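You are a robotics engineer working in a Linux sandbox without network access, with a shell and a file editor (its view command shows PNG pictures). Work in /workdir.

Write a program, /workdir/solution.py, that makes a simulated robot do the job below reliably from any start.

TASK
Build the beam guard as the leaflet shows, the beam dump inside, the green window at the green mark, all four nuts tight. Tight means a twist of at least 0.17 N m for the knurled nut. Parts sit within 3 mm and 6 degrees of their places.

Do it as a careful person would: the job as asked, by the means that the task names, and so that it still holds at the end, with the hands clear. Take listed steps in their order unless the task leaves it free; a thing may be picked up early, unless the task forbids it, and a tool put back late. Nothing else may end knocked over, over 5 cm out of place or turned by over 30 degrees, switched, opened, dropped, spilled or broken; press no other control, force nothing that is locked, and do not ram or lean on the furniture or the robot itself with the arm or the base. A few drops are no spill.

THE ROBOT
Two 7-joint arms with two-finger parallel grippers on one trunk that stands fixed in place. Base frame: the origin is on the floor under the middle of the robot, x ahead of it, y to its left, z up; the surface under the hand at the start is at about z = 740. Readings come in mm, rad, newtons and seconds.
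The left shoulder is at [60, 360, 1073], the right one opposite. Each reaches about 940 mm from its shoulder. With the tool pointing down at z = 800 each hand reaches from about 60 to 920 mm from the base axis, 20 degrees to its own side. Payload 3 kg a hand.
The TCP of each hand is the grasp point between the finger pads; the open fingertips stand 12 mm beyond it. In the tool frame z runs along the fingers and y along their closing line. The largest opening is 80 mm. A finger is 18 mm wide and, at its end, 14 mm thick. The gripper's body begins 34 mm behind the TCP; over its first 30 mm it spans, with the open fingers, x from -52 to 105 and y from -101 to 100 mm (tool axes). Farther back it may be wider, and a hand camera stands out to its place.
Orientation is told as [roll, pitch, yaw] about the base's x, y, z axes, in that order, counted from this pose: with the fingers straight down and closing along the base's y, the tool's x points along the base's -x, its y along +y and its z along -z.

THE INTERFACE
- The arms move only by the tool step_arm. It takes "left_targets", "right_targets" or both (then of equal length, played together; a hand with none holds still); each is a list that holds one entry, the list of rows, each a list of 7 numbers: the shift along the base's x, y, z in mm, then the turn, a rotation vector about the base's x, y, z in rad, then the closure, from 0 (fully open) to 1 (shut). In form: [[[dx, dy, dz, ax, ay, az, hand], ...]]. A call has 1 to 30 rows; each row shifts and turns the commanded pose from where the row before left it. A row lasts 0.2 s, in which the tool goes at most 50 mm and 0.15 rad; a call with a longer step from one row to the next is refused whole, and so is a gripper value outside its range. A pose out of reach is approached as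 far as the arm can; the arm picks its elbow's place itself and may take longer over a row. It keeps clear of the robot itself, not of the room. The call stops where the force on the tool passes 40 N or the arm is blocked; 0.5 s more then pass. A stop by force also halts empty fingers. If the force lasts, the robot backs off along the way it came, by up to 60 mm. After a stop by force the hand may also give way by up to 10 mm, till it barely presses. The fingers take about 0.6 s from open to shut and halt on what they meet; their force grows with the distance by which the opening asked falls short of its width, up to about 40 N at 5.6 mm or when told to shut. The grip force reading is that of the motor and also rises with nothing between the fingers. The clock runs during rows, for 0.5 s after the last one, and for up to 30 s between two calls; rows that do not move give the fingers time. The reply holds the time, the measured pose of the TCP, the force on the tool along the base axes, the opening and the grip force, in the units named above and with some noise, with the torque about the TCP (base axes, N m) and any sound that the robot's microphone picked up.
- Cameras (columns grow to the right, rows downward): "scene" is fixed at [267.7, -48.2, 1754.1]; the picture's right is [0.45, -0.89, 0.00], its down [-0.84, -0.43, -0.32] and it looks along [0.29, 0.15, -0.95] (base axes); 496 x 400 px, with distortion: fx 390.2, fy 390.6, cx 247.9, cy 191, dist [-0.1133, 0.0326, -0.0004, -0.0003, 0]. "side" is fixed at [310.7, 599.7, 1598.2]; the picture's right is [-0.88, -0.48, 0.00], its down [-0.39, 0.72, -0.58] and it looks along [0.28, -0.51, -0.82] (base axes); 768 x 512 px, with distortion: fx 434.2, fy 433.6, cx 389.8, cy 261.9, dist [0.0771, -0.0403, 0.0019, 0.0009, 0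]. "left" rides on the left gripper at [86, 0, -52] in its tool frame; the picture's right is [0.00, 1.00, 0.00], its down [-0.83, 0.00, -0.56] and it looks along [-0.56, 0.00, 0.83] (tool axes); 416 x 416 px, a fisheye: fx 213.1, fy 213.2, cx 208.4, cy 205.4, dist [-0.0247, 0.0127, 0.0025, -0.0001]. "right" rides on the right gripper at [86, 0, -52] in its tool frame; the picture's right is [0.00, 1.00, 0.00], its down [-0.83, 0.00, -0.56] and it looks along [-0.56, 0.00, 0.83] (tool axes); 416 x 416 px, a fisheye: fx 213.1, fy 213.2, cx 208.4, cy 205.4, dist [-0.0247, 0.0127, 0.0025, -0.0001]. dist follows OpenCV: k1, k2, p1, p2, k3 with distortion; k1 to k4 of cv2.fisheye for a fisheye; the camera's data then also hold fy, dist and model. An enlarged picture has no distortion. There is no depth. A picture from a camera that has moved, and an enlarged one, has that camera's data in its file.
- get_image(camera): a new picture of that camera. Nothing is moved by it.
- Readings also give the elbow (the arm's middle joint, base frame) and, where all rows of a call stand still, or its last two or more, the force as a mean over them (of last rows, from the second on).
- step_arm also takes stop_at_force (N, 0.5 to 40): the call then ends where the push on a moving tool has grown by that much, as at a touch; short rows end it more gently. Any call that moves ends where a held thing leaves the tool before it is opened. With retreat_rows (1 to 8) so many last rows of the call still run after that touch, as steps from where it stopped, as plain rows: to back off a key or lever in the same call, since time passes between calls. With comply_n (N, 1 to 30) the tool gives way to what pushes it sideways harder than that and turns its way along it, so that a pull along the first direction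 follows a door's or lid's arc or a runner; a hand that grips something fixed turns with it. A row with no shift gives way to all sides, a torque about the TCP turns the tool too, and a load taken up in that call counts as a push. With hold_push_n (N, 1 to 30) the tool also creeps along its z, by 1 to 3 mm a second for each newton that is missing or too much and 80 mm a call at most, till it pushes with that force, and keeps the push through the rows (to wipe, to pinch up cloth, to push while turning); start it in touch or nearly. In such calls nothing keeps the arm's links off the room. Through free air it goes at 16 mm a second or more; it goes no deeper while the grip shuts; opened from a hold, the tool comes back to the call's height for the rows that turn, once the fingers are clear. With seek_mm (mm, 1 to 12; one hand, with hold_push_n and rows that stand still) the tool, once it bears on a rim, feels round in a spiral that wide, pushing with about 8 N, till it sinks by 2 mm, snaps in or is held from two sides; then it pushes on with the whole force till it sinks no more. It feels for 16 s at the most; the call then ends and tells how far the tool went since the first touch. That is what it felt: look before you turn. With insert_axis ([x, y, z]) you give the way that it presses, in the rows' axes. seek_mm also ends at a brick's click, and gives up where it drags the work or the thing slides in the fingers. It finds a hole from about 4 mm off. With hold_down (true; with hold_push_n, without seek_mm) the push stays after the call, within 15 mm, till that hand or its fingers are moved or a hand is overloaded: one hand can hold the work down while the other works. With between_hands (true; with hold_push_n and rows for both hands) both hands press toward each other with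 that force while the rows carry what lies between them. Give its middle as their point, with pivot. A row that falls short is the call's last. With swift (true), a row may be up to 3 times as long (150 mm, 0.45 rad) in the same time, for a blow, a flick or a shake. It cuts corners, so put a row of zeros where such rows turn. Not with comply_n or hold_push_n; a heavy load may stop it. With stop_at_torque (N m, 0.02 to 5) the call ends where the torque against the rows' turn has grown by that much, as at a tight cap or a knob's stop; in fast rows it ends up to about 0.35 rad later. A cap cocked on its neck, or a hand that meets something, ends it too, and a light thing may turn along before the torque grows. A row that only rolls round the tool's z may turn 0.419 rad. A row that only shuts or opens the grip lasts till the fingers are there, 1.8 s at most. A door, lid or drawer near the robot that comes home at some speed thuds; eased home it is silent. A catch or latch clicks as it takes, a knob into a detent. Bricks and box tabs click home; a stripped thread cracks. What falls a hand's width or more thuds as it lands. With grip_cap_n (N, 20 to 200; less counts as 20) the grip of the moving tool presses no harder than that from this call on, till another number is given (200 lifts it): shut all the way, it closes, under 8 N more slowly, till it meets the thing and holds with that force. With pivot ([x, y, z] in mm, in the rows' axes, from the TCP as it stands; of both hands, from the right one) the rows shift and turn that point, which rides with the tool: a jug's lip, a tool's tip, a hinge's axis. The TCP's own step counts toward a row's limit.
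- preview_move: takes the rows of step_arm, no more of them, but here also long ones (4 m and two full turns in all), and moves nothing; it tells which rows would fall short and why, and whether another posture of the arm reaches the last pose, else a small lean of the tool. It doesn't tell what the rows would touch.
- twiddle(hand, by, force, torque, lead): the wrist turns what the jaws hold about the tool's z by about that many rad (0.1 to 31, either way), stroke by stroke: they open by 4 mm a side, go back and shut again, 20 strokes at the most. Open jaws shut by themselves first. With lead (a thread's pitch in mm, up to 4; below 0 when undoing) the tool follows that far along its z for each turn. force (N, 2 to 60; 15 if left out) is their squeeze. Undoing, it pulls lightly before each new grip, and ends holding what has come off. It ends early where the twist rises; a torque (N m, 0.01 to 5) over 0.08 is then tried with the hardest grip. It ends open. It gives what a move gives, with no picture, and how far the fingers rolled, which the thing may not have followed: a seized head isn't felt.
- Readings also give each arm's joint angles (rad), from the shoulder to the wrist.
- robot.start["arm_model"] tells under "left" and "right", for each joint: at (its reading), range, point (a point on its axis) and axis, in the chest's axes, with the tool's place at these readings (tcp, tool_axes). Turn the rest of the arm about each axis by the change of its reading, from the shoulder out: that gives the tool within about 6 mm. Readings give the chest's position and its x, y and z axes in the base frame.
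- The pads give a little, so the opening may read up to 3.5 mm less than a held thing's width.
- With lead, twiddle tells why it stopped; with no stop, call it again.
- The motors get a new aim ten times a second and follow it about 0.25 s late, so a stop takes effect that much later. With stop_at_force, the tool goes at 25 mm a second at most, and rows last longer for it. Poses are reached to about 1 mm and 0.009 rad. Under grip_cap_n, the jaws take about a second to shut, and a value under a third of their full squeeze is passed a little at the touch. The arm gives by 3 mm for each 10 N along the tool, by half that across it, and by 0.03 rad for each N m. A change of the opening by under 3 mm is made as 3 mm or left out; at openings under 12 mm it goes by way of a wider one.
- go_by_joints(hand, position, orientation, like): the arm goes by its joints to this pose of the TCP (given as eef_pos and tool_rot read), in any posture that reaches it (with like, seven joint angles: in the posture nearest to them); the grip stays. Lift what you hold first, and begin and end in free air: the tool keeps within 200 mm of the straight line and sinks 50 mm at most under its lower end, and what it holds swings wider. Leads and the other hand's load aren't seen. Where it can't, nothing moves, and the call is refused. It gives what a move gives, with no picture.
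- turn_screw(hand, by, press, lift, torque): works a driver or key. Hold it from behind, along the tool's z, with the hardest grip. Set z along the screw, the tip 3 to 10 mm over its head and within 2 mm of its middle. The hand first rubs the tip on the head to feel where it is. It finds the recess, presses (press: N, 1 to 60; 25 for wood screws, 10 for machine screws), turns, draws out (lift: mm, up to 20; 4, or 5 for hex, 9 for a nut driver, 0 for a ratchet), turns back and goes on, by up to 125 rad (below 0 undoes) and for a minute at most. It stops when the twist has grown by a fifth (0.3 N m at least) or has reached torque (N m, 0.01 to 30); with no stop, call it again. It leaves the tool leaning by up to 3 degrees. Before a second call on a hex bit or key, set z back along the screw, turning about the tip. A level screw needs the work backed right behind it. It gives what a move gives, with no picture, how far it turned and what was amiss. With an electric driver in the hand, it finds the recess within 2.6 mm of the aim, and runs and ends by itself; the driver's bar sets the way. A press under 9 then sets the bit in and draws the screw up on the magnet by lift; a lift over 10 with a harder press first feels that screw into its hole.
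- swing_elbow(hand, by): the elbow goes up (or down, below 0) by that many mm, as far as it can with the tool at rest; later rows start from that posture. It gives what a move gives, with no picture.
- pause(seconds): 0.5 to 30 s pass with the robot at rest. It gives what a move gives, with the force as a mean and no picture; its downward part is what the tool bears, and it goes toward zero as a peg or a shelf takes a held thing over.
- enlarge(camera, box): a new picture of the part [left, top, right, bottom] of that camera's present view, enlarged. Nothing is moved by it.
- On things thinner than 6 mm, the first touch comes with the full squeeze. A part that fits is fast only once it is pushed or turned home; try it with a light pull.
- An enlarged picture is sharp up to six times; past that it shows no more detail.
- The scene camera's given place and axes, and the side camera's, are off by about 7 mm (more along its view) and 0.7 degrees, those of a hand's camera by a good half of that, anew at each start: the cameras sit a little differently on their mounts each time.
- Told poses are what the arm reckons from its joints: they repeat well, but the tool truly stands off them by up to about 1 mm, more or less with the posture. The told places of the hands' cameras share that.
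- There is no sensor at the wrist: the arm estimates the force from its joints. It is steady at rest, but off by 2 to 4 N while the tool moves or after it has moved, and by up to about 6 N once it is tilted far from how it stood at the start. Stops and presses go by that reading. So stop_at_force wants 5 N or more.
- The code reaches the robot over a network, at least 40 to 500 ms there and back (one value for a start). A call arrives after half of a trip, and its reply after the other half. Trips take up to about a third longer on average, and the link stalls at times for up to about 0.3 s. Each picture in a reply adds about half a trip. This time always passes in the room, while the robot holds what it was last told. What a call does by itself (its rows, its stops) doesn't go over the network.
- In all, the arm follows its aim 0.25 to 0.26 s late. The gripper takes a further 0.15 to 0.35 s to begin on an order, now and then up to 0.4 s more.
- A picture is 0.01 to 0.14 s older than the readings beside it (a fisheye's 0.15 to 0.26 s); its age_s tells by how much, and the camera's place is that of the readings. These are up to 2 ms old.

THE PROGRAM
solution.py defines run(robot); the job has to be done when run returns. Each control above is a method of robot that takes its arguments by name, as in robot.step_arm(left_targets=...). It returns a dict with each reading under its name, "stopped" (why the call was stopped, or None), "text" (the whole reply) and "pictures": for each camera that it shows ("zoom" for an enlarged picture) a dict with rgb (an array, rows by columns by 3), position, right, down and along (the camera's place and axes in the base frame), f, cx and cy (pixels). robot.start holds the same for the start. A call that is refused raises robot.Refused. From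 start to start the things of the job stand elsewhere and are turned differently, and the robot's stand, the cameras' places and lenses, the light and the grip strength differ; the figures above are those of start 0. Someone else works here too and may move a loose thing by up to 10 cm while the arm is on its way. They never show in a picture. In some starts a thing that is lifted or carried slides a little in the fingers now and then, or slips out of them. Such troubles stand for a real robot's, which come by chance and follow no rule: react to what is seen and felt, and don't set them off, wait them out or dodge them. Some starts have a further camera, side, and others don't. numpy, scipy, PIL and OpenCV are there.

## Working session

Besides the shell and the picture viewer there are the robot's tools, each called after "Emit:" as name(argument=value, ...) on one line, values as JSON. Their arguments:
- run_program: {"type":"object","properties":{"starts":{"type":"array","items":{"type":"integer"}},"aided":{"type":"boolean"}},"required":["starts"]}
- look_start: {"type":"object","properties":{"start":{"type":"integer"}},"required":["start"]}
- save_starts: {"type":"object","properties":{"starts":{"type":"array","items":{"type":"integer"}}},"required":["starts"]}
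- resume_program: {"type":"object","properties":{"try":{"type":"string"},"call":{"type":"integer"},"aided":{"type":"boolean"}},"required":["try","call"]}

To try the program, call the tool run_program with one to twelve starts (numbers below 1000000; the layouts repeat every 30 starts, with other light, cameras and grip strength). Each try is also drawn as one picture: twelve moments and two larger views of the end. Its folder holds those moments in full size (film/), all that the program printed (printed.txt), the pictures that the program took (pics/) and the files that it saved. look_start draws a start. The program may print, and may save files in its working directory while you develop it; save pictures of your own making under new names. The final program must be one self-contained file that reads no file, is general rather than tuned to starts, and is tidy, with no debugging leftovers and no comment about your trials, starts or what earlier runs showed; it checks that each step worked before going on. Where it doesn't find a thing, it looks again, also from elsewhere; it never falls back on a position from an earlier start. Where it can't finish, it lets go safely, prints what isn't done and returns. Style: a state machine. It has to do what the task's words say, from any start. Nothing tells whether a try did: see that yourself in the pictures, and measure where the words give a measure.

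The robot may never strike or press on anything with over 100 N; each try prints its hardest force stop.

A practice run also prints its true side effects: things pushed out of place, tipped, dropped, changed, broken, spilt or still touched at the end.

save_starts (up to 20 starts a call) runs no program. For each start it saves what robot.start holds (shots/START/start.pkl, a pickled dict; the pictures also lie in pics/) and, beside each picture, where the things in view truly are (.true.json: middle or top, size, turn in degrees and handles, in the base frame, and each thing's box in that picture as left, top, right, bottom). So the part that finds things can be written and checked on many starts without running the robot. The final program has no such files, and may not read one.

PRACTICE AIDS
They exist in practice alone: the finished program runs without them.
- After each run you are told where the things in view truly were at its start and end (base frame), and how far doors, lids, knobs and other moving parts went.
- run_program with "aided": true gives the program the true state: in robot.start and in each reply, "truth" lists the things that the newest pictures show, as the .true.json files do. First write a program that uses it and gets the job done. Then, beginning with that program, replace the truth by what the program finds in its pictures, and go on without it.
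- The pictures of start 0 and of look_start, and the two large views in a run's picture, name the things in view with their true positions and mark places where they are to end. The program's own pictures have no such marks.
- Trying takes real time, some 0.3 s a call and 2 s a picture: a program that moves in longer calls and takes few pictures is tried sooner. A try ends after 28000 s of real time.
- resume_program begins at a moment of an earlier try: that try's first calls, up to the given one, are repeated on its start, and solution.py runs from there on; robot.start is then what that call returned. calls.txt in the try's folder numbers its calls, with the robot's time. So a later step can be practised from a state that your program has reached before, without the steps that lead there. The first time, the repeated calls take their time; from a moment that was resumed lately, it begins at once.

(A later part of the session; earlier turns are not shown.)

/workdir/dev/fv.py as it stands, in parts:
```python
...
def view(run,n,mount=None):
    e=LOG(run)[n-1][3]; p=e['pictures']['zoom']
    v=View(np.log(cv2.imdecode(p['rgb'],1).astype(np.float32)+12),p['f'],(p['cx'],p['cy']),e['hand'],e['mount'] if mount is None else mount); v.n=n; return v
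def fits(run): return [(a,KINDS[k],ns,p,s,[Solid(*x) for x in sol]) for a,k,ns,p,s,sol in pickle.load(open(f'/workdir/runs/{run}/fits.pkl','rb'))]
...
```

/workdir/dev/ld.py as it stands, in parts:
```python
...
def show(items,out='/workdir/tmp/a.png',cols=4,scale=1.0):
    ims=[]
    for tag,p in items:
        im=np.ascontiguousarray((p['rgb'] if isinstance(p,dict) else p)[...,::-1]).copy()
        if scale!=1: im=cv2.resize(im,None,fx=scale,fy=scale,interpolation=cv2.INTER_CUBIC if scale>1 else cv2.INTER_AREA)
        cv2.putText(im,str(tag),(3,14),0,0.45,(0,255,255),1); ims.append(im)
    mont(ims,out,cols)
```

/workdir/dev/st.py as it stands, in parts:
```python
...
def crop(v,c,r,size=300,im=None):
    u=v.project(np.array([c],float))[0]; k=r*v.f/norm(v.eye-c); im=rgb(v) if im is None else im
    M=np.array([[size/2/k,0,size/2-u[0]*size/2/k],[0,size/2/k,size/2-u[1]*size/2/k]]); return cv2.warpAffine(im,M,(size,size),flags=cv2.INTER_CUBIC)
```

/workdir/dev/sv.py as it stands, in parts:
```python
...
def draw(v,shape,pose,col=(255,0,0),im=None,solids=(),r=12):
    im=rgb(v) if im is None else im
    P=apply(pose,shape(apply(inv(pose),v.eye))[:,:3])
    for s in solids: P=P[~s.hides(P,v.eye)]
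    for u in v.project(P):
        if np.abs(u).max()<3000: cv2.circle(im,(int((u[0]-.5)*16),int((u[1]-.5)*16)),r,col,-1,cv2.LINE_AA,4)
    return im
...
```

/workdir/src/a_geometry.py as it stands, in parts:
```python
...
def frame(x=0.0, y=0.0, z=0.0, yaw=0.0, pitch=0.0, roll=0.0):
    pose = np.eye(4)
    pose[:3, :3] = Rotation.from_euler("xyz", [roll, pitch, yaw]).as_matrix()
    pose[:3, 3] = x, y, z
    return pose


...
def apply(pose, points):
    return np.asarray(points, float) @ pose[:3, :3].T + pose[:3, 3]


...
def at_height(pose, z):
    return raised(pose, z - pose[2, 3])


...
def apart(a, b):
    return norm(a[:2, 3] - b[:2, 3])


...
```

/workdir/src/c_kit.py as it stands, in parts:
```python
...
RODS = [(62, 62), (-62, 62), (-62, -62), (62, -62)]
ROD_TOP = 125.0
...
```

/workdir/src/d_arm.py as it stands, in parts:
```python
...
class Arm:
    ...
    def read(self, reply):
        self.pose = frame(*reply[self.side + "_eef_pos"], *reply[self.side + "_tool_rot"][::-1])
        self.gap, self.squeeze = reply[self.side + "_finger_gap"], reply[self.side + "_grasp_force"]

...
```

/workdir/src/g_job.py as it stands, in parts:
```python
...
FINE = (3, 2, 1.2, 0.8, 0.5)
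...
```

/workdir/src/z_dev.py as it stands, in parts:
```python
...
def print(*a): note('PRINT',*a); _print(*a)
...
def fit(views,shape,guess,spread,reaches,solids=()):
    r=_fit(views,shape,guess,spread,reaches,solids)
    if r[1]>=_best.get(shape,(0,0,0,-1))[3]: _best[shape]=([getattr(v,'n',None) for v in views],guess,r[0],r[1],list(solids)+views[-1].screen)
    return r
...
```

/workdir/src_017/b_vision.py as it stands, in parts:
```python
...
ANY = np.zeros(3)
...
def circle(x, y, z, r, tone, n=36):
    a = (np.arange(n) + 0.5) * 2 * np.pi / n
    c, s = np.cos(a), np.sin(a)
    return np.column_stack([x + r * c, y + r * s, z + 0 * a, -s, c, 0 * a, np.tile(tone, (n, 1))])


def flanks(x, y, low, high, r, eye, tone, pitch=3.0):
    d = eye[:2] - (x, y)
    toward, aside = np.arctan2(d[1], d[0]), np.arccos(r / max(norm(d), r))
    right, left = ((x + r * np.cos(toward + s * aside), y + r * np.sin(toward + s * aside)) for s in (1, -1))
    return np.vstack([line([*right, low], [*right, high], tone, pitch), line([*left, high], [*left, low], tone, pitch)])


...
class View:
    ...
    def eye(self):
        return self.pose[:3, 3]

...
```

```bash
cd /workdir/dev; cat > t26.py <<'EOF'
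from st import *
def tip_shape(eye,r=2.6,dz=.5):
    rim=circle(0,0,ROD_TOP-dz,r,ANY,28)
    return np.vstack([flanks(0,0,ROD_TOP-12,ROD_TOP-1.5,3,eye,ANY,1.2),rim[rim[:,:2]@eye[:2]<0]])
out=[]
for run in sys.argv[1:]:
    L=LOG(run); F=fits(run); N=open(f'../runs/{run}/notes.txt').read().split('\n')
    for i,f in enumerate(F):
        if f[0]=='sight_base' and len(f[2])==2 and F[i+1][0]=='sight_load':
            v=view(run,f[2][1]); ld=F[i+1]
            rod=min((f[3]@frame(x,y) for x,y in RODS),key=lambda p:apart(p,v.hand))
            p,s=fit([v],tip_shape,rod,(2,2,0,0,0,0),FINE,f[5]); p2,s2=fit([v],tip_shape,at_height(rod,754),(2,2,0,0,0,0),FINE,f[5])
            n=f[2][1]; fe=next(l for l in N if l.split()[2:3]==['feel'] and int(l.split()[0])>n); m=int(fe.split()[0]); side=L[n-1][2]['camera']; e=L[m-1][3]
            H=frame(*e[side+'_eef_pos'],e[side+'_tool_rot'][2]); R=H[:2,:2].T
            inh=inv(v.hand)@ld[3]
            print(run[4:],n,ld[1],f'{f[4]:.2f} {s:.2f} z{rod[2,3]-754:.1f}','rod-hand: base',R@(rod-H)[:2,3],'local',R@(p-H)[:2,3],'754',R@(p2-H)[:2,3],'inh',inh[:2,3],'feel',fe.split()[3])
            if len(out)<24 and i%3==0: out.append((str(n),crop(v,apply(p,[0,0,120]),14,170,draw(v,tip_shape,p))))
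show(out,cols=8)
EOF
python3 t26.py 018_start7 018_start12 018_start2 | cut -c1-150
```

```text
start7 164 Kind(name='post', shape=<function post_shape at 0x7f9c53e90540>, outline=array([[10.89, 15.  ,  0.  , ...,  0.  ,  0.  ,  0.  ],
       [ 8.66, 15.  ,  0.  , ...,  0.  ,  0.  ,  0.  ],
       [ 6.44, 15.  ,  0.  , ...,  0.  ,  0.  ,  0.  ],
       ...,
       [ 0.88, -3.28,  0.  , ..., -0.33, -0.33, -0.33],
       [ 2.4 , -2.4 ,  0.  , ..., -0.33, -0.33, -0.33],
       [ 3.28, -0.88,  0.  , ..., -0.33, -0.33, -0.33]], shape=(128, 9)), cell=1.25, solids=[Solid(pose=array([[  1.,   0.,   0.,   0.],
       [  0.,   1.,   0.,   0.],
       [  0.,   0.,   1., -55.],
       [  0.,   0.,   0.,   1.]]), half=(15, 15, 55.0), radius=3)], top=850.0, period=1.5707963267948966, width=30, play=10, depth=8, sure=0.42, paint
start7 203 Kind(name='post', shape=<function post_shape at 0x7f9c53e90540>, outline=array([[10.89, 15.  ,  0.  , ...,  0.  ,  0.  ,  0.  ],
       [ 8.66, 15.  ,  0.  , ...,  0.  ,  0.  ,  0.  ],
       [ 6.44, 15.  ,  0.  , ...,  0.  ,  0.  ,  0.  ],
       ...,
       [ 0.88, -3.28,  0.  , ..., -0.33, -0.33, -0.33],
       [ 2.4 , -2.4 ,  0.  , ..., -0.33, -0.33, -0.33],
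       [ 3.28, -0.88,  0.  , ..., -0.33, -0.33, -0.33]], shape=(128, 9)), cell=1.25, solids=[Solid(pose=array([[  1.,   0.,   0.,   0.],
       [  0.,   1.,   0.,   0.],
       [  0.,   0.,   1., -55.],
       [  0.,   0.,   0.,   1.]]), half=(15, 15, 55.0), radius=3)], top=850.0, period=1.5707963267948966, width=30, play=10, depth=8, sure=0.42, paint
start7 240 Kind(name='post', shape=<function post_shape at 0x7f9c53e90540>, outline=array([[10.89, 15.  ,  0.  , ...,  0.  ,  0.  ,  0.  ],
       [ 8.66, 15.  ,  0.  , ...,  0.  ,  0.  ,  0.  ],
       [ 6.44, 15.  ,  0.  , ...,  0.  ,  0.  ,  0.  ],
       ...,
       [ 0.88, -3.28,  0.  , ..., -0.33, -0.33, -0.33],
       [ 2.4 , -2.4 ,  0.  , ..., -0.33, -0.33, -0.33],
       [ 3.28, -0.88,  0.  , ..., -0.33, -0.33, -0.33]], shape=(128, 9)), cell=1.25, solids=[Solid(pose=array([[  1.,   0.,   0.,   0.],
       [  0.,   1.,   0.,   0.],
       [  0.,   0.,   1., -55.],
       [  0.,   0.,   0.,   1.]]), half=(15, 15, 55.0), radius=3)], top=850.0, period=1.5707963267948966, width=30, play=10, depth=8, sure=0.42, paint
start7 277 Kind(name='post', shape=<function post_shape at 0x7f9c53e90540>, outline=array([[10.89, 15.  ,  0.  , ...,  0.  ,  0.  ,  0.  ],
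       [ 8.66, 15.  ,  0.  , ...,  0.  ,  0.  ,  0.  ],
       [ 6.44, 15.  ,  0.  , ...,  0.  ,  0.  ,  0.  ],
       ...,
       [ 0.88, -3.28,  0.  , ..., -0.33, -0.33, -0.33],
       [ 2.4 , -2.4 ,  0.  , ..., -0.33, -0.33, -0.33],
       [ 3.28, -0.88,  0.  , ..., -0.33, -0.33, -0.33]], shape=(128, 9)), cell=1.25, solids=[Solid(pose=array([[  1.,   0.,   0.,   0.],
       [  0.,   1.,   0.,   0.],
       [  0.,   0.,   1., -55.],
       [  0.,   0.,   0.,   1.]]), half=(15, 15, 55.0), radius=3)], top=850.0, period=1.5707963267948966, width=30, play=10, depth=8, sure=0.42, paint
start7 604 Kind(name='nut', shape=<function nut_shape at 0x7f9c53e90680>, outline=array([[ 12.45,   1.09,  -3.  ,  -0.09,   1.  ,   0.  ,  -0.33,  -0.
       [ 12.07,   3.24,  -3.  ,  -0.26,   0.97,   0.  ,  -0.33,  -0.33,  -0.33],
       [ 11.33,   5.28,  -3.  ,  -0.42,   0.91,   0.  ,  -0.33,  -0.33,  -0.33],
       [ 10.24,   7.17,  -3.  ,  -0.57,   0.82,   0.  ,  -0.33,  -0.33,  -0.33],
       [  8.84,   8.84,  -3.  ,  -0.71,   0.71,   0.  ,  -0.33,  -0.33,  -0.33],
       [  7.17,  10.24,  -3.  ,  -0.82,   0.57,   0.  ,  -0.33,  -0.33,  -0.33],
       [  5.28,  11.33,  -3.  ,  -0.91,   0.42,   0.  ,  -0.33,  -0.33,  -0.33],
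       [  3.24,  12.07,  -3.  ,  -0.97,   0.26,   0.  ,  -0.33,  -0.33,  -0.33],
       [  1.09,  12.45,  -3.  ,  -1.  ,   0.09,   0.  ,  -0.33,  -0.33,  -0.33],
       [ -1.09,  12.45,  -3.  ,  -1.  ,  -0.09,   0.  ,  -0.33,  -0.33,  -0.33],
       [ -3.24,  12.07,  -3.  ,  -0.97,  -0.26,   0.  ,  -0.33,  -0.33,  -0.33],
       [ -5.28,  11.33,  -3.  ,  -0.91,  -0.42,   0.  ,  -0.33,  -0.33,  -0.33],
       [ -7.17,  10.24,  -3.  ,  -0.82,  -0.57,   0.  ,  -0.33,  -0.33,  -0.33],
       [ -8.84,   8.84,  -3.  ,  -0.71,  -0.71,   0.  ,  -0.33,  -0.33,  -0.33],
       [-10.24,   7.17,  -3.  ,  -0.57,  -0.82,   0.  ,  -0.33,  -0.33,  -0.33],
       [-11.33,   5.28,  -3.  ,  -0.42,  -0.91,   0.  ,  -0.33,  -0.33,  -0.33],
       [-12.07,   3.24,  -3.  ,  -0.26,  -0.97,   0.  ,  -0.33,  -0.33,  -0.33],
       [-12.45,   1.09,  -3.  ,  -0.09,  -1.  ,   0.  ,  -0.33,  -0.33,  -0.33],
       [-12.45,  -1.09,  -3.  ,   0.09,  -1.  ,   0.  ,  -0.33,  -0.33,  -0.33],
       [-12.07,  -3.24,  -3.  ,   0.26,  -0.97,   0.  ,  -0.33,  -0.33,  -0.33],
       [-11.33,  -5.28,  -3.  ,   0.42,  -0.91,   0.  ,  -0.33,  -0.33,  -0.33],
       [-10.24,  -7.17,  -3.  ,   0.57,  -0.82,   0.  ,  -0.33,  -0.33,  -0.33],
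       [ -8.84,  -8.84,  -3.  ,   0.71,  -0.71,   0.  ,  -0.33,  -0.33,  -0.33],
       [ -7.17, -10.24,  -3.  ,   0.82,  -0.57,   0.  ,  -0.33,  -0.33,  -0.33],
       [ -5.28, -11.33,  -3.  ,   0.91,  -0.42,   0.  ,  -0.33,  -0.33,  -0.33],
       [ -3.24, -12.07,  -3.  ,   0.97,  -0.26,   0.  ,  -0.33,  -0.33,  -0.33],
       [ -1.09, -12.45,  -3.  ,   1.  ,  -0.09,   0.  ,  -0.33,  -0.33,  -0.33],
       [  1.09, -12.45,  -3.  ,   1.  ,   0.09,   0.  ,  -0.33,  -0.33,  -0.33],
       [  3.24, -12.07,  -3.  ,   0.97,   0.26,   0.  ,  -0.33,  -0.33,  -0.33],
       [  5.28, -11.33,  -3.  ,   0.91,   0.42,   0.  ,  -0.33,  -0.33,  -0.33],
       [  7.17, -10.24,  -3.  ,   0.82,   0.57,   0.  ,  -0.33,  -0.33,  -0.33],
       [  8.84,  -8.84,  -3.  ,   0.71,   0.71,   0.  ,  -0.33,  -0.33,  -0.33],
       [ 10.24,  -7.17,  -3.  ,   0.57,   0.82,   0.  ,  -0.33,  -0.33,  -0.33],
       [ 11.33,  -5.28,  -3.  ,   0.42,   0.91,   0.  ,  -0.33,  -0.33,  -0.33],
       [ 12.07,  -3.24,  -3.  ,   0.26,   0.97,   0.  ,  -0.33,  -0.33,  -0.33],
       [ 12.45,  -1.09,  -3.  ,   0.09,   1.  ,   0.  ,  -0.33,  -0.33,  -0.33]]), cell=2, solids=[Solid(pose=array([[ 1.,  0.,  0.,  0.],
       [ 0.,  1.,  0.,  0.],
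       [ 0.,  0.,  1., -7.],
       [ 0.,  0.,  0.,  1.]]), half=(12.5, 12.5, 7.0), radius=12.5)], top=754.0, period=0, width=24, play=7.5, depth=-0.5, sure=0.3, paint=None, patch
       [ 6.76,  1.81, -5.  ],
       [ 6.34,  2.96, -5.  ],
       [ 5.73,  4.02, -5.  ],
       [ 4.95,  4.95, -5.  ],
       [ 4.02,  5.73, -5.  ],
       [ 2.96,  6.34, -5.  ],
       [ 1.81,  6.76, -5.  ],
       [ 0.61,  6.97, -5.  ],
       [-0.61,  6.97, -5.  ],
       [-1.81,  6.76, -5.  ],
       [-2.96,  6.34, -5.  ],
       [-4.02,  5.73, -5.  ],
       [-4.95,  4.95, -5.  ],
       [-5.73,  4.02, -5.  ],
       [-6.34,  2.96, -5.  ],
       [-6.76,  1.81, -5.  ],
       [-6.97,  0.61, -5.  ],
       [-6.97, -0.61, -5.  ],
       [-6.76, -1.81, -5.  ],
       [-6.34, -2.96, -5.  ],
       [-5.73, -4.02, -5.  ],
       [-4.95, -4.95, -5.  ],
       [-4.02, -5.73, -5.  ],
       [-2.96, -6.34, -5.  ],
       [-1.81, -6.76, -5.  ],
       [-0.61, -6.97, -5.  ],
       [ 0.61, -6.97, -5.  ],
       [ 1.81, -6.76, -5.  ],
       [ 2.96, -6.34, -5.  ],
       [ 4.02, -5.73, -5.  ],
       [ 4.95, -4.95, -5.  ],
       [ 5.73, -4.02, -5.  ],
       [ 6.34, -2.96, -5.  ],
       [ 6.76, -1.81, -5.  ],
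       [ 6.97, -0.61, -5.  ]]), two_ended=False) 0.78 0.97 z-0.8 rod-hand: base [ 0.96 -0.29] local [ 0.62 -0.36] 754 [-0.13 -0.31] inh [ 1.4  -0.31] 
start7 700 Kind(name='nut', shape=<function nut_shape at 0x7f9c53e90680>, outline=array([[ 12.45,   1.09,  -3.  ,  -0.09,   1.  ,   0.  ,  -0.33,  -0.
       [ 12.07,   3.24,  -3.  ,  -0.26,   0.97,   0.  ,  -0.33,  -0.33,  -0.33],
       [ 11.33,   5.28,  -3.  ,  -0.42,   0.91,   0.  ,  -0.33,  -0.33,  -0.33],
       [ 10.24,   7.17,  -3.  ,  -0.57,   0.82,   0.  ,  -0.33,  -0.33,  -0.33],
       [  8.84,   8.84,  -3.  ,  -0.71,   0.71,   0.  ,  -0.33,  -0.33,  -0.33],
       [  7.17,  10.24,  -3.  ,  -0.82,   0.57,   0.  ,  -0.33,  -0.33,  -0.33],
       [  5.28,  11.33,  -3.  ,  -0.91,   0.42,   0.  ,  -0.33,  -0.33,  -0.33],
       [  3.24,  12.07,  -3.  ,  -0.97,   0.26,   0.  ,  -0.33,  -0.33,  -0.33],
       [  1.09,  12.45,  -3.  ,  -1.  ,   0.09,   0.  ,  -0.33,  -0.33,  -0.33],
       [ -1.09,  12.45,  -3.  ,  -1.  ,  -0.09,   0.  ,  -0.33,  -0.33,  -0.33],
       [ -3.24,  12.07,  -3.  ,  -0.97,  -0.26,   0.  ,  -0.33,  -0.33,  -0.33],
       [ -5.28,  11.33,  -3.  ,  -0.91,  -0.42,   0.  ,  -0.33,  -0.33,  -0.33],
       [ -7.17,  10.24,  -3.  ,  -0.82,  -0.57,   0.  ,  -0.33,  -0.33,  -0.33],
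       [ -8.84,   8.84,  -3.  ,  -0.71,  -0.71,   0.  ,  -0.33,  -0.33,  -0.33],
       [-10.24,   7.17,  -3.  ,  -0.57,  -0.82,   0.  ,  -0.33,  -0.33,  -0.33],
       [-11.33,   5.28,  -3.  ,  -0.42,  -0.91,   0.  ,  -0.33,  -0.33,  -0.33],
       [-12.07,   3.24,  -3.  ,  -0.26,  -0.97,   0.  ,  -0.33,  -0.33,  -0.33],
       [-12.45,   1.09,  -3.  ,  -0.09,  -1.  ,   0.  ,  -0.33,  -0.33,  -0.33],
       [-12.45,  -1.09,  -3.  ,   0.09,  -1.  ,   0.  ,  -0.33,  -0.33,  -0.33],
       [-12.07,  -3.24,  -3.  ,   0.26,  -0.97,   0.  ,  -0.33,  -0.33,  -0.33],
       [-11.33,  -5.28,  -3.  ,   0.42,  -0.91,   0.  ,  -0.33,  -0.33,  -0.33],
       [-10.24,  -7.17,  -3.  ,   0.57,  -0.82,   0.  ,  -0.33,  -0.33,  -0.33],
       [ -8.84,  -8.84,  -3.  ,   0.71,  -0.71,   0.  ,  -0.33,  -0.33,  -0.33],
       [ -7.17, -10.24,  -3.  ,   0.82,  -0.57,   0.  ,  -0.33,  -0.33,  -0.33],
       [ -5.28, -11.33,  -3.  ,   0.91,  -0.42,   0.  ,  -0.33,  -0.33,  -0.33],
       [ -3.24, -12.07,  -3.  ,   0.97,  -0.26,   0.  ,  -0.33,  -0.33,  -0.33],
       [ -1.09, -12.45,  -3.  ,   1.  ,  -0.09,   0.  ,  -0.33,  -0.33,  -0.33],
       [  1.09, -12.45,  -3.  ,   1.  ,   0.09,   0.  ,  -0.33,  -0.33,  -0.33],
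       [  3.24, -12.07,  -3.  ,   0.97,   0.26,   0.  ,  -0.33,  -0.33,  -0.33],
       [  5.28, -11.33,  -3.  ,   0.91,   0.42,   0.  ,  -0.33,  -0.33,  -0.33],
       [  7.17, -10.24,  -3.  ,   0.82,   0.57,   0.  ,  -0.33,  -0.33,  -0.33],
       [  8.84,  -8.84,  -3.  ,   0.71,   0.71,   0.  ,  -0.33,  -0.33,  -0.33],
       [ 10.24,  -7.17,  -3.  ,   0.57,   0.82,   0.  ,  -0.33,  -0.33,  -0.33],
       [ 11.33,  -5.28,  -3.  ,   0.42,   0.91,   0.  ,  -0.33,  -0.33,  -0.33],
       [ 12.07,  -3.24,  -3.  ,   0.26,   0.97,   0.  ,  -0.33,  -0.33,  -0.33],
       [ 12.45,  -1.09,  -3.  ,   0.09,   1.  ,   0.  ,  -0.33,  -0.33,  -0.33]]), cell=2, solids=[Solid(pose=array([[ 1.,  0.,  0.,  0.],
       [ 0.,  1.,  0.,  0.],
       [ 0.,  0.,  1., -7.],
       [ 0.,  0.,  0.,  1.]]), half=(12.5, 12.5, 7.0), radius=12.5)], top=754.0, period=0, width=24, play=7.5, depth=-0.5, sure=0.3, paint=None, patch
       [ 6.76,  1.81, -5.  ],
       [ 6.34,  2.96, -5.  ],
       [ 5.73,  4.02, -5.  ],
       [ 4.95,  4.95, -5.  ],
       [ 4.02,  5.73, -5.  ],
       [ 2.96,  6.34, -5.  ],
       [ 1.81,  6.76, -5.  ],
       [ 0.61,  6.97, -5.  ],
       [-0.61,  6.97, -5.  ],
       [-1.81,  6.76, -5.  ],
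       [-2.96,  6.34, -5.  ],
       [-4.02,  5.73, -5.  ],
       [-4.95,  4.95, -5.  ],
       [-5.73,  4.02, -5.  ],
       [-6.34,  2.96, -5.  ],
       [-6.76,  1.81, -5.  ],
       [-6.97,  0.61, -5.  ],
       [-6.97, -0.61, -5.  ],
       [-6.76, -1.81, -5.  ],
       [-6.34, -2.96, -5.  ],
       [-5.73, -4.02, -5.  ],
       [-4.95, -4.95, -5.  ],
       [-4.02, -5.73, -5.  ],
       [-2.96, -6.34, -5.  ],
       [-1.81, -6.76, -5.  ],
       [-0.61, -6.97, -5.  ],
       [ 0.61, -6.97, -5.  ],
       [ 1.81, -6.76, -5.  ],
       [ 2.96, -6.34, -5.  ],
       [ 4.02, -5.73, -5.  ],
       [ 4.95, -4.95, -5.  ],
       [ 5.73, -4.02, -5.  ],
       [ 6.34, -2.96, -5.  ],
       [ 6.76, -1.81, -5.  ],
       [ 6.97, -0.61, -5.  ]]), two_ended=False) 0.50 0.97 z0.2 rod-hand: base [ 2.24 -0.5 ] local [ 3.62 -0.46] 754 [ 3.79 -0.45] inh [ 2.56 -0.37] f
start7 711 Kind(name='nut', shape=<function nut_shape at 0x7f9c53e90680>, outline=array([[ 12.45,   1.09,  -3.  ,  -0.09,   1.  ,   0.  ,  -0.33,  -0.
       [ 12.07,   3.24,  -3.  ,  -0.26,   0.97,   0.  ,  -0.33,  -0.33,  -0.33],
       [ 11.33,   5.28,  -3.  ,  -0.42,   0.91,   0.  ,  -0.33,  -0.33,  -0.33],
       [ 10.24,   7.17,  -3.  ,  -0.57,   0.82,   0.  ,  -0.33,  -0.33,  -0.33],
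       [  8.84,   8.84,  -3.  ,  -0.71,   0.71,   0.  ,  -0.33,  -0.33,  -0.33],
       [  7.17,  10.24,  -3.  ,  -0.82,   0.57,   0.  ,  -0.33,  -0.33,  -0.33],
       [  5.28,  11.33,  -3.  ,  -0.91,   0.42,   0.  ,  -0.33,  -0.33,  -0.33],
       [  3.24,  12.07,  -3.  ,  -0.97,   0.26,   0.  ,  -0.33,  -0.33,  -0.33],
       [  1.09,  12.45,  -3.  ,  -1.  ,   0.09,   0.  ,  -0.33,  -0.33,  -0.33],
       [ -1.09,  12.45,  -3.  ,  -1.  ,  -0.09,   0.  ,  -0.33,  -0.33,  -0.33],
       [ -3.24,  12.07,  -3.  ,  -0.97,  -0.26,   0.  ,  -0.33,  -0.33,  -0.33],
       [ -5.28,  11.33,  -3.  ,  -0.91,  -0.42,   0.  ,  -0.33,  -0.33,  -0.33],
       [ -7.17,  10.24,  -3.  ,  -0.82,  -0.57,   0.  ,  -0.33,  -0.33,  -0.33],
       [ -8.84,   8.84,  -3.  ,  -0.71,  -0.71,   0.  ,  -0.33,  -0.33,  -0.33],
       [-10.24,   7.17,  -3.  ,  -0.57,  -0.82,   0.  ,  -0.33,  -0.33,  -0.33],
       [-11.33,   5.28,  -3.  ,  -0.42,  -0.91,   0.  ,  -0.33,  -0.33,  -0.33],
       [-12.07,   3.24,  -3.  ,  -0.26,  -0.97,   0.  ,  -0.33,  -0.33,  -0.33],
       [-12.45,   1.09,  -3.  ,  -0.09,  -1.  ,   0.  ,  -0.33,  -0.33,  -0.33],
       [-12.45,  -1.09,  -3.  ,   0.09,  -1.  ,   0.  ,  -0.33,  -0.33,  -0.33],
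       [-12.07,  -3.24,  -3.  ,   0.26,  -0.97,   0.  ,  -0.33,  -0.33,  -0.33],
       [-11.33,  -5.28,  -3.  ,   0.42,  -0.91,   0.  ,  -0.33,  -0.33,  -0.33],
       [-10.24,  -7.17,  -3.  ,   0.57,  -0.82,   0.  ,  -0.33,  -0.33,  -0.33],
       [ -8.84,  -8.84,  -3.  ,   0.71,  -0.71,   0.  ,  -0.33,  -0.33,  -0.33],
       [ -7.17, -10.24,  -3.  ,   0.82,  -0.57,   0.  ,  -0.33,  -0.33,  -0.33],
       [ -5.28, -11.33,  -3.  ,   0.91,  -0.42,   0.  ,  -0.33,  -0.33,  -0.33],
       [ -3.24, -12.07,  -3.  ,   0.97,  -0.26,   0.  ,  -0.33,  -0.33,  -0.33],
       [ -1.09, -12.45,  -3.  ,   1.  ,  -0.09,   0.  ,  -0.33,  -0.33,  -0.33],
       [  1.09, -12.45,  -3.  ,   1.  ,   0.09,   0.  ,  -0.33,  -0.33,  -0.33],
       [  3.24, -12.07,  -3.  ,   0.97,   0.26,   0.  ,  -0.33,  -0.33,  -0.33],
       [  5.28, -11.33,  -3.  ,   0.91,   0.42,   0.  ,  -0.33,  -0.33,  -0.33],
       [  7.17, -10.24,  -3.  ,   0.82,   0.57,   0.  ,  -0.33,  -0.33,  -0.33],
       [  8.84,  -8.84,  -3.  ,   0.71,   0.71,   0.  ,  -0.33,  -0.33,  -0.33],
       [ 10.24,  -7.17,  -3.  ,   0.57,   0.82,   0.  ,  -0.33,  -0.33,  -0.33],
       [ 11.33,  -5.28,  -3.  ,   0.42,   0.91,   0.  ,  -0.33,  -0.33,  -0.33],
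       [ 12.07,  -3.24,  -3.  ,   0.26,   0.97,   0.  ,  -0.33,  -0.33,  -0.33],
       [ 12.45,  -1.09,  -3.  ,   0.09,   1.  ,   0.  ,  -0.33,  -0.33,  -0.33]]), cell=2, solids=[Solid(pose=array([[ 1.,  0.,  0.,  0.],
       [ 0.,  1.,  0.,  0.],
       [ 0.,  0.,  1., -7.],
       [ 0.,  0.,  0.,  1.]]), half=(12.5, 12.5, 7.0), radius=12.5)], top=754.0, period=0, width=24, play=7.5, depth=-0.5, sure=0.3, paint=None, patch
< truncated lines 228-2225 >
... ,  -0.33,  -0.33,  -0.33],
       [ 11.33,  -5.28,  -3.  ,   0.42,   0.91,   0.  ,  -0.33,  -0.33,  -0.33],
       [ 12.07,  -3.24,  -3.  ,   0.26,   0.97,   0.  ,  -0.33,  -0.33,  -0.33],
       [ 12.45,  -1.09,  -3.  ,   0.09,   1.  ,   0.  ,  -0.33,  -0.33,  -0.33]]), cell=2, solids=[Solid(pose=array([[ 1.,  0.,  0.,  0.],
       [ 0.,  1.,  0.,  0.],
       [ 0.,  0.,  1., -7.],
       [ 0.,  0.,  0.,  1.]]), half=(12.5, 12.5, 7.0), radius=12.5)], top=754.0, period=0, width=24, play=7.5, depth=-0.5, sure=0.3, paint=None, patch
       [ 6.76,  1.81, -5.  ],
       [ 6.34,  2.96, -5.  ],
       [ 5.73,  4.02, -5.  ],
       [ 4.95,  4.95, -5.  ],
       [ 4.02,  5.73, -5.  ],
       [ 2.96,  6.34, -5.  ],
       [ 1.81,  6.76, -5.  ],
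       [ 0.61,  6.97, -5.  ],
       [-0.61,  6.97, -5.  ],
       [-1.81,  6.76, -5.  ],
       [-2.96,  6.34, -5.  ],
       [-4.02,  5.73, -5.  ],
       [-4.95,  4.95, -5.  ],
       [-5.73,  4.02, -5.  ],
       [-6.34,  2.96, -5.  ],
       [-6.76,  1.81, -5.  ],
       [-6.97,  0.61, -5.  ],
       [-6.97, -0.61, -5.  ],
       [-6.76, -1.81, -5.  ],
       [-6.34, -2.96, -5.  ],
       [-5.73, -4.02, -5.  ],
       [-4.95, -4.95, -5.  ],
       [-4.02, -5.73, -5.  ],
       [-2.96, -6.34, -5.  ],
       [-1.81, -6.76, -5.  ],
       [-0.61, -6.97, -5.  ],
       [ 0.61, -6.97, -5.  ],
       [ 1.81, -6.76, -5.  ],
       [ 2.96, -6.34, -5.  ],
       [ 4.02, -5.73, -5.  ],
       [ 4.95, -4.95, -5.  ],
       [ 5.73, -4.02, -5.  ],
       [ 6.34, -2.96, -5.  ],
       [ 6.76, -1.81, -5.  ],
       [ 6.97, -0.61, -5.  ]]), two_ended=False) 0.80 1.00 z0.2 rod-hand: base [0.75 0.24] local [0.74 0.2 ] 754 [0.95 0.2 ] inh [1.04 0.06] feel 3.5
start2 921 Kind(name='nut', shape=<function nut_shape at 0x7f9c53e90680>, outline=array([[ 12.45,   1.09,  -3.  ,  -0.09,   1.  ,   0.  ,  -0.33,  -0.
       [ 12.07,   3.24,  -3.  ,  -0.26,   0.97,   0.  ,  -0.33,  -0.33,  -0.33],
       [ 11.33,   5.28,  -3.  ,  -0.42,   0.91,   0.  ,  -0.33,  -0.33,  -0.33],
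       [ 10.24,   7.17,  -3.  ,  -0.57,   0.82,   0.  ,  -0.33,  -0.33,  -0.33],
       [  8.84,   8.84,  -3.  ,  -0.71,   0.71,   0.  ,  -0.33,  -0.33,  -0.33],
       [  7.17,  10.24,  -3.  ,  -0.82,   0.57,   0.  ,  -0.33,  -0.33,  -0.33],
       [  5.28,  11.33,  -3.  ,  -0.91,   0.42,   0.  ,  -0.33,  -0.33,  -0.33],
       [  3.24,  12.07,  -3.  ,  -0.97,   0.26,   0.  ,  -0.33,  -0.33,  -0.33],
       [  1.09,  12.45,  -3.  ,  -1.  ,   0.09,   0.  ,  -0.33,  -0.33,  -0.33],
       [ -1.09,  12.45,  -3.  ,  -1.  ,  -0.09,   0.  ,  -0.33,  -0.33,  -0.33],
       [ -3.24,  12.07,  -3.  ,  -0.97,  -0.26,   0.  ,  -0.33,  -0.33,  -0.33],
       [ -5.28,  11.33,  -3.  ,  -0.91,  -0.42,   0.  ,  -0.33,  -0.33,  -0.33],
       [ -7.17,  10.24,  -3.  ,  -0.82,  -0.57,   0.  ,  -0.33,  -0.33,  -0.33],
       [ -8.84,   8.84,  -3.  ,  -0.71,  -0.71,   0.  ,  -0.33,  -0.33,  -0.33],
       [-10.24,   7.17,  -3.  ,  -0.57,  -0.82,   0.  ,  -0.33,  -0.33,  -0.33],
       [-11.33,   5.28,  -3.  ,  -0.42,  -0.91,   0.  ,  -0.33,  -0.33,  -0.33],
       [-12.07,   3.24,  -3.  ,  -0.26,  -0.97,   0.  ,  -0.33,  -0.33,  -0.33],
       [-12.45,   1.09,  -3.  ,  -0.09,  -1.  ,   0.  ,  -0.33,  -0.33,  -0.33],
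       [-12.45,  -1.09,  -3.  ,   0.09,  -1.  ,   0.  ,  -0.33,  -0.33,  -0.33],
       [-12.07,  -3.24,  -3.  ,   0.26,  -0.97,   0.  ,  -0.33,  -0.33,  -0.33],
       [-11.33,  -5.28,  -3.  ,   0.42,  -0.91,   0.  ,  -0.33,  -0.33,  -0.33],
       [-10.24,  -7.17,  -3.  ,   0.57,  -0.82,   0.  ,  -0.33,  -0.33,  -0.33],
       [ -8.84,  -8.84,  -3.  ,   0.71,  -0.71,   0.  ,  -0.33,  -0.33,  -0.33],
       [ -7.17, -10.24,  -3.  ,   0.82,  -0.57,   0.  ,  -0.33,  -0.33,  -0.33],
       [ -5.28, -11.33,  -3.  ,   0.91,  -0.42,   0.  ,  -0.33,  -0.33,  -0.33],
       [ -3.24, -12.07,  -3.  ,   0.97,  -0.26,   0.  ,  -0.33,  -0.33,  -0.33],
       [ -1.09, -12.45,  -3.  ,   1.  ,  -0.09,   0.  ,  -0.33,  -0.33,  -0.33],
       [  1.09, -12.45,  -3.  ,   1.  ,   0.09,   0.  ,  -0.33,  -0.33,  -0.33],
       [  3.24, -12.07,  -3.  ,   0.97,   0.26,   0.  ,  -0.33,  -0.33,  -0.33],
       [  5.28, -11.33,  -3.  ,   0.91,   0.42,   0.  ,  -0.33,  -0.33,  -0.33],
       [  7.17, -10.24,  -3.  ,   0.82,   0.57,   0.  ,  -0.33,  -0.33,  -0.33],
       [  8.84,  -8.84,  -3.  ,   0.71,   0.71,   0.  ,  -0.33,  -0.33,  -0.33],
       [ 10.24,  -7.17,  -3.  ,   0.57,   0.82,   0.  ,  -0.33,  -0.33,  -0.33],
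       [ 11.33,  -5.28,  -3.  ,   0.42,   0.91,   0.  ,  -0.33,  -0.33,  -0.33],
       [ 12.07,  -3.24,  -3.  ,   0.26,   0.97,   0.  ,  -0.33,  -0.33,  -0.33],
       [ 12.45,  -1.09,  -3.  ,   0.09,   1.  ,   0.  ,  -0.33,  -0.33,  -0.33]]), cell=2, solids=[Solid(pose=array([[ 1.,  0.,  0.,  0.],
       [ 0.,  1.,  0.,  0.],
       [ 0.,  0.,  1., -7.],
       [ 0.,  0.,  0.,  1.]]), half=(12.5, 12.5, 7.0), radius=12.5)], top=754.0, period=0, width=24, play=7.5, depth=-0.5, sure=0.3, paint=None, patch
       [ 6.76,  1.81, -5.  ],
       [ 6.34,  2.96, -5.  ],
       [ 5.73,  4.02, -5.  ],
       [ 4.95,  4.95, -5.  ],
       [ 4.02,  5.73, -5.  ],
       [ 2.96,  6.34, -5.  ],
       [ 1.81,  6.76, -5.  ],
       [ 0.61,  6.97, -5.  ],
       [-0.61,  6.97, -5.  ],
       [-1.81,  6.76, -5.  ],
       [-2.96,  6.34, -5.  ],
       [-4.02,  5.73, -5.  ],
       [-4.95,  4.95, -5.  ],
       [-5.73,  4.02, -5.  ],
       [-6.34,  2.96, -5.  ],
       [-6.76,  1.81, -5.  ],
       [-6.97,  0.61, -5.  ],
       [-6.97, -0.61, -5.  ],
       [-6.76, -1.81, -5.  ],
       [-6.34, -2.96, -5.  ],
       [-5.73, -4.02, -5.  ],
       [-4.95, -4.95, -5.  ],
       [-4.02, -5.73, -5.  ],
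       [-2.96, -6.34, -5.  ],
       [-1.81, -6.76, -5.  ],
       [-0.61, -6.97, -5.  ],
       [ 0.61, -6.97, -5.  ],
       [ 1.81, -6.76, -5.  ],
       [ 2.96, -6.34, -5.  ],
       [ 4.02, -5.73, -5.  ],
       [ 4.95, -4.95, -5.  ],
       [ 5.73, -4.02, -5.  ],
       [ 6.34, -2.96, -5.  ],
       [ 6.76, -1.81, -5.  ],
       [ 6.97, -0.61, -5.  ]]), two_ended=False) 0.82 1.00 z-0.4 rod-hand: base [0.42 0.67] local [0.17 0.68] 754 [-0.22  0.69] inh [0.81 0.02] feel 0
start2 1025 Kind(name='nut', shape=<function nut_shape at 0x7f9c53e90680>, outline=array([[ 12.45,   1.09,  -3.  ,  -0.09,   1.  ,   0.  ,  -0.33,  -0
       [ 12.07,   3.24,  -3.  ,  -0.26,   0.97,   0.  ,  -0.33,  -0.33,  -0.33],
       [ 11.33,   5.28,  -3.  ,  -0.42,   0.91,   0.  ,  -0.33,  -0.33,  -0.33],
       [ 10.24,   7.17,  -3.  ,  -0.57,   0.82,   0.  ,  -0.33,  -0.33,  -0.33],
       [  8.84,   8.84,  -3.  ,  -0.71,   0.71,   0.  ,  -0.33,  -0.33,  -0.33],
       [  7.17,  10.24,  -3.  ,  -0.82,   0.57,   0.  ,  -0.33,  -0.33,  -0.33],
       [  5.28,  11.33,  -3.  ,  -0.91,   0.42,   0.  ,  -0.33,  -0.33,  -0.33],
       [  3.24,  12.07,  -3.  ,  -0.97,   0.26,   0.  ,  -0.33,  -0.33,  -0.33],
       [  1.09,  12.45,  -3.  ,  -1.  ,   0.09,   0.  ,  -0.33,  -0.33,  -0.33],
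       [ -1.09,  12.45,  -3.  ,  -1.  ,  -0.09,   0.  ,  -0.33,  -0.33,  -0.33],
       [ -3.24,  12.07,  -3.  ,  -0.97,  -0.26,   0.  ,  -0.33,  -0.33,  -0.33],
       [ -5.28,  11.33,  -3.  ,  -0.91,  -0.42,   0.  ,  -0.33,  -0.33,  -0.33],
       [ -7.17,  10.24,  -3.  ,  -0.82,  -0.57,   0.  ,  -0.33,  -0.33,  -0.33],
       [ -8.84,   8.84,  -3.  ,  -0.71,  -0.71,   0.  ,  -0.33,  -0.33,  -0.33],
       [-10.24,   7.17,  -3.  ,  -0.57,  -0.82,   0.  ,  -0.33,  -0.33,  -0.33],
       [-11.33,   5.28,  -3.  ,  -0.42,  -0.91,   0.  ,  -0.33,  -0.33,  -0.33],
       [-12.07,   3.24,  -3.  ,  -0.26,  -0.97,   0.  ,  -0.33,  -0.33,  -0.33],
       [-12.45,   1.09,  -3.  ,  -0.09,  -1.  ,   0.  ,  -0.33,  -0.33,  -0.33],
       [-12.45,  -1.09,  -3.  ,   0.09,  -1.  ,   0.  ,  -0.33,  -0.33,  -0.33],
       [-12.07,  -3.24,  -3.  ,   0.26,  -0.97,   0.  ,  -0.33,  -0.33,  -0.33],
       [-11.33,  -5.28,  -3.  ,   0.42,  -0.91,   0.  ,  -0.33,  -0.33,  -0.33],
       [-10.24,  -7.17,  -3.  ,   0.57,  -0.82,   0.  ,  -0.33,  -0.33,  -0.33],
       [ -8.84,  -8.84,  -3.  ,   0.71,  -0.71,   0.  ,  -0.33,  -0.33,  -0.33],
       [ -7.17, -10.24,  -3.  ,   0.82,  -0.57,   0.  ,  -0.33,  -0.33,  -0.33],
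       [ -5.28, -11.33,  -3.  ,   0.91,  -0.42,   0.  ,  -0.33,  -0.33,  -0.33],
       [ -3.24, -12.07,  -3.  ,   0.97,  -0.26,   0.  ,  -0.33,  -0.33,  -0.33],
       [ -1.09, -12.45,  -3.  ,   1.  ,  -0.09,   0.  ,  -0.33,  -0.33,  -0.33],
       [  1.09, -12.45,  -3.  ,   1.  ,   0.09,   0.  ,  -0.33,  -0.33,  -0.33],
       [  3.24, -12.07,  -3.  ,   0.97,   0.26,   0.  ,  -0.33,  -0.33,  -0.33],
       [  5.28, -11.33,  -3.  ,   0.91,   0.42,   0.  ,  -0.33,  -0.33,  -0.33],
       [  7.17, -10.24,  -3.  ,   0.82,   0.57,   0.  ,  -0.33,  -0.33,  -0.33],
       [  8.84,  -8.84,  -3.  ,   0.71,   0.71,   0.  ,  -0.33,  -0.33,  -0.33],
       [ 10.24,  -7.17,  -3.  ,   0.57,   0.82,   0.  ,  -0.33,  -0.33,  -0.33],
       [ 11.33,  -5.28,  -3.  ,   0.42,   0.91,   0.  ,  -0.33,  -0.33,  -0.33],
       [ 12.07,  -3.24,  -3.  ,   0.26,   0.97,   0.  ,  -0.33,  -0.33,  -0.33],
       [ 12.45,  -1.09,  -3.  ,   0.09,   1.  ,   0.  ,  -0.33,  -0.33,  -0.33]]), cell=2, solids=[Solid(pose=array([[ 1.,  0.,  0.,  0.],
       [ 0.,  1.,  0.,  0.],
       [ 0.,  0.,  1., -7.],
       [ 0.,  0.,  0.,  1.]]), half=(12.5, 12.5, 7.0), radius=12.5)], top=754.0, period=0, width=24, play=7.5, depth=-0.5, sure=0.3, paint=None, patch
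       [ 6.76,  1.81, -5.  ],
       [ 6.34,  2.96, -5.  ],
       [ 5.73,  4.02, -5.  ],
       [ 4.95,  4.95, -5.  ],
       [ 4.02,  5.73, -5.  ],
       [ 2.96,  6.34, -5.  ],
       [ 1.81,  6.76, -5.  ],
       [ 0.61,  6.97, -5.  ],
       [-0.61,  6.97, -5.  ],
       [-1.81,  6.76, -5.  ],
       [-2.96,  6.34, -5.  ],
       [-4.02,  5.73, -5.  ],
       [-4.95,  4.95, -5.  ],
       [-5.73,  4.02, -5.  ],
       [-6.34,  2.96, -5.  ],
       [-6.76,  1.81, -5.  ],
       [-6.97,  0.61, -5.  ],
       [-6.97, -0.61, -5.  ],
       [-6.76, -1.81, -5.  ],
       [-6.34, -2.96, -5.  ],
       [-5.73, -4.02, -5.  ],
       [-4.95, -4.95, -5.  ],
       [-4.02, -5.73, -5.  ],
       [-2.96, -6.34, -5.  ],
       [-1.81, -6.76, -5.  ],
       [-0.61, -6.97, -5.  ],
       [ 0.61, -6.97, -5.  ],
       [ 1.81, -6.76, -5.  ],
       [ 2.96, -6.34, -5.  ],
       [ 4.02, -5.73, -5.  ],
       [ 4.95, -4.95, -5.  ],
       [ 5.73, -4.02, -5.  ],
       [ 6.34, -2.96, -5.  ],
       [ 6.76, -1.81, -5.  ],
       [ 6.97, -0.61, -5.  ]]), two_ended=False) 0.67 1.00 z0.6 rod-hand: base [ 1.33 -0.02] local [ 1.25 -0.06] 754 [ 1.78 -0.04] inh [0.65 0.24] fee
start2 1038 Kind(name='nut', shape=<function nut_shape at 0x7f9c53e90680>, outline=array([[ 12.45,   1.09,  -3.  ,  -0.09,   1.  ,   0.  ,  -0.33,  -0
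       [ 12.07,   3.24,  -3.  ,  -0.26,   0.97,   0.  ,  -0.33,  -0.33,  -0.33],
       [ 11.33,   5.28,  -3.  ,  -0.42,   0.91,   0.  ,  -0.33,  -0.33,  -0.33],
       [ 10.24,   7.17,  -3.  ,  -0.57,   0.82,   0.  ,  -0.33,  -0.33,  -0.33],
       [  8.84,   8.84,  -3.  ,  -0.71,   0.71,   0.  ,  -0.33,  -0.33,  -0.33],
       [  7.17,  10.24,  -3.  ,  -0.82,   0.57,   0.  ,  -0.33,  -0.33,  -0.33],
       [  5.28,  11.33,  -3.  ,  -0.91,   0.42,   0.  ,  -0.33,  -0.33,  -0.33],
       [  3.24,  12.07,  -3.  ,  -0.97,   0.26,   0.  ,  -0.33,  -0.33,  -0.33],
       [  1.09,  12.45,  -3.  ,  -1.  ,   0.09,   0.  ,  -0.33,  -0.33,  -0.33],
       [ -1.09,  12.45,  -3.  ,  -1.  ,  -0.09,   0.  ,  -0.33,  -0.33,  -0.33],
       [ -3.24,  12.07,  -3.  ,  -0.97,  -0.26,   0.  ,  -0.33,  -0.33,  -0.33],
       [ -5.28,  11.33,  -3.  ,  -0.91,  -0.42,   0.  ,  -0.33,  -0.33,  -0.33],
       [ -7.17,  10.24,  -3.  ,  -0.82,  -0.57,   0.  ,  -0.33,  -0.33,  -0.33],
       [ -8.84,   8.84,  -3.  ,  -0.71,  -0.71,   0.  ,  -0.33,  -0.33,  -0.33],
       [-10.24,   7.17,  -3.  ,  -0.57,  -0.82,   0.  ,  -0.33,  -0.33,  -0.33],
       [-11.33,   5.28,  -3.  ,  -0.42,  -0.91,   0.  ,  -0.33,  -0.33,  -0.33],
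       [-12.07,   3.24,  -3.  ,  -0.26,  -0.97,   0.  ,  -0.33,  -0.33,  -0.33],
       [-12.45,   1.09,  -3.  ,  -0.09,  -1.  ,   0.  ,  -0.33,  -0.33,  -0.33],
       [-12.45,  -1.09,  -3.  ,   0.09,  -1.  ,   0.  ,  -0.33,  -0.33,  -0.33],
       [-12.07,  -3.24,  -3.  ,   0.26,  -0.97,   0.  ,  -0.33,  -0.33,  -0.33],
       [-11.33,  -5.28,  -3.  ,   0.42,  -0.91,   0.  ,  -0.33,  -0.33,  -0.33],
       [-10.24,  -7.17,  -3.  ,   0.57,  -0.82,   0.  ,  -0.33,  -0.33,  -0.33],
       [ -8.84,  -8.84,  -3.  ,   0.71,  -0.71,   0.  ,  -0.33,  -0.33,  -0.33],
       [ -7.17, -10.24,  -3.  ,   0.82,  -0.57,   0.  ,  -0.33,  -0.33,  -0.33],
       [ -5.28, -11.33,  -3.  ,   0.91,  -0.42,   0.  ,  -0.33,  -0.33,  -0.33],
       [ -3.24, -12.07,  -3.  ,   0.97,  -0.26,   0.  ,  -0.33,  -0.33,  -0.33],
       [ -1.09, -12.45,  -3.  ,   1.  ,  -0.09,   0.  ,  -0.33,  -0.33,  -0.33],
       [  1.09, -12.45,  -3.  ,   1.  ,   0.09,   0.  ,  -0.33,  -0.33,  -0.33],
       [  3.24, -12.07,  -3.  ,   0.97,   0.26,   0.  ,  -0.33,  -0.33,  -0.33],
       [  5.28, -11.33,  -3.  ,   0.91,   0.42,   0.  ,  -0.33,  -0.33,  -0.33],
       [  7.17, -10.24,  -3.  ,   0.82,   0.57,   0.  ,  -0.33,  -0.33,  -0.33],
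       [  8.84,  -8.84,  -3.  ,   0.71,   0.71,   0.  ,  -0.33,  -0.33,  -0.33],
       [ 10.24,  -7.17,  -3.  ,   0.57,   0.82,   0.  ,  -0.33,  -0.33,  -0.33],
       [ 11.33,  -5.28,  -3.  ,   0.42,   0.91,   0.  ,  -0.33,  -0.33,  -0.33],
       [ 12.07,  -3.24,  -3.  ,   0.26,   0.97,   0.  ,  -0.33,  -0.33,  -0.33],
       [ 12.45,  -1.09,  -3.  ,   0.09,   1.  ,   0.  ,  -0.33,  -0.33,  -0.33]]), cell=2, solids=[Solid(pose=array([[ 1.,  0.,  0.,  0.],
       [ 0.,  1.,  0.,  0.],
       [ 0.,  0.,  1., -7.],
       [ 0.,  0.,  0.,  1.]]), half=(12.5, 12.5, 7.0), radius=12.5)], top=754.0, period=0, width=24, play=7.5, depth=-0.5, sure=0.3, paint=None, patch
       [ 6.76,  1.81, -5.  ],
       [ 6.34,  2.96, -5.  ],
       [ 5.73,  4.02, -5.  ],
       [ 4.95,  4.95, -5.  ],
       [ 4.02,  5.73, -5.  ],
       [ 2.96,  6.34, -5.  ],
       [ 1.81,  6.76, -5.  ],
       [ 0.61,  6.97, -5.  ],
       [-0.61,  6.97, -5.  ],
       [-1.81,  6.76, -5.  ],
       [-2.96,  6.34, -5.  ],
       [-4.02,  5.73, -5.  ],
       [-4.95,  4.95, -5.  ],
       [-5.73,  4.02, -5.  ],
       [-6.34,  2.96, -5.  ],
       [-6.76,  1.81, -5.  ],
       [-6.97,  0.61, -5.  ],
       [-6.97, -0.61, -5.  ],
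       [-6.76, -1.81, -5.  ],
       [-6.34, -2.96, -5.  ],
       [-5.73, -4.02, -5.  ],
       [-4.95, -4.95, -5.  ],
       [-4.02, -5.73, -5.  ],
       [-2.96, -6.34, -5.  ],
       [-1.81, -6.76, -5.  ],
       [-0.61, -6.97, -5.  ],
       [ 0.61, -6.97, -5.  ],
       [ 1.81, -6.76, -5.  ],
       [ 2.96, -6.34, -5.  ],
       [ 4.02, -5.73, -5.  ],
       [ 4.95, -4.95, -5.  ],
       [ 5.73, -4.02, -5.  ],
       [ 6.34, -2.96, -5.  ],
       [ 6.76, -1.81, -5.  ],
       [ 6.97, -0.61, -5.  ]]), two_ended=False) 0.77 1.00 z0.6 rod-hand: base [0.61 0.12] local [0.54 0.11] 754 [1.17 0.13] inh [0.69 0.11] feel 2.8
```

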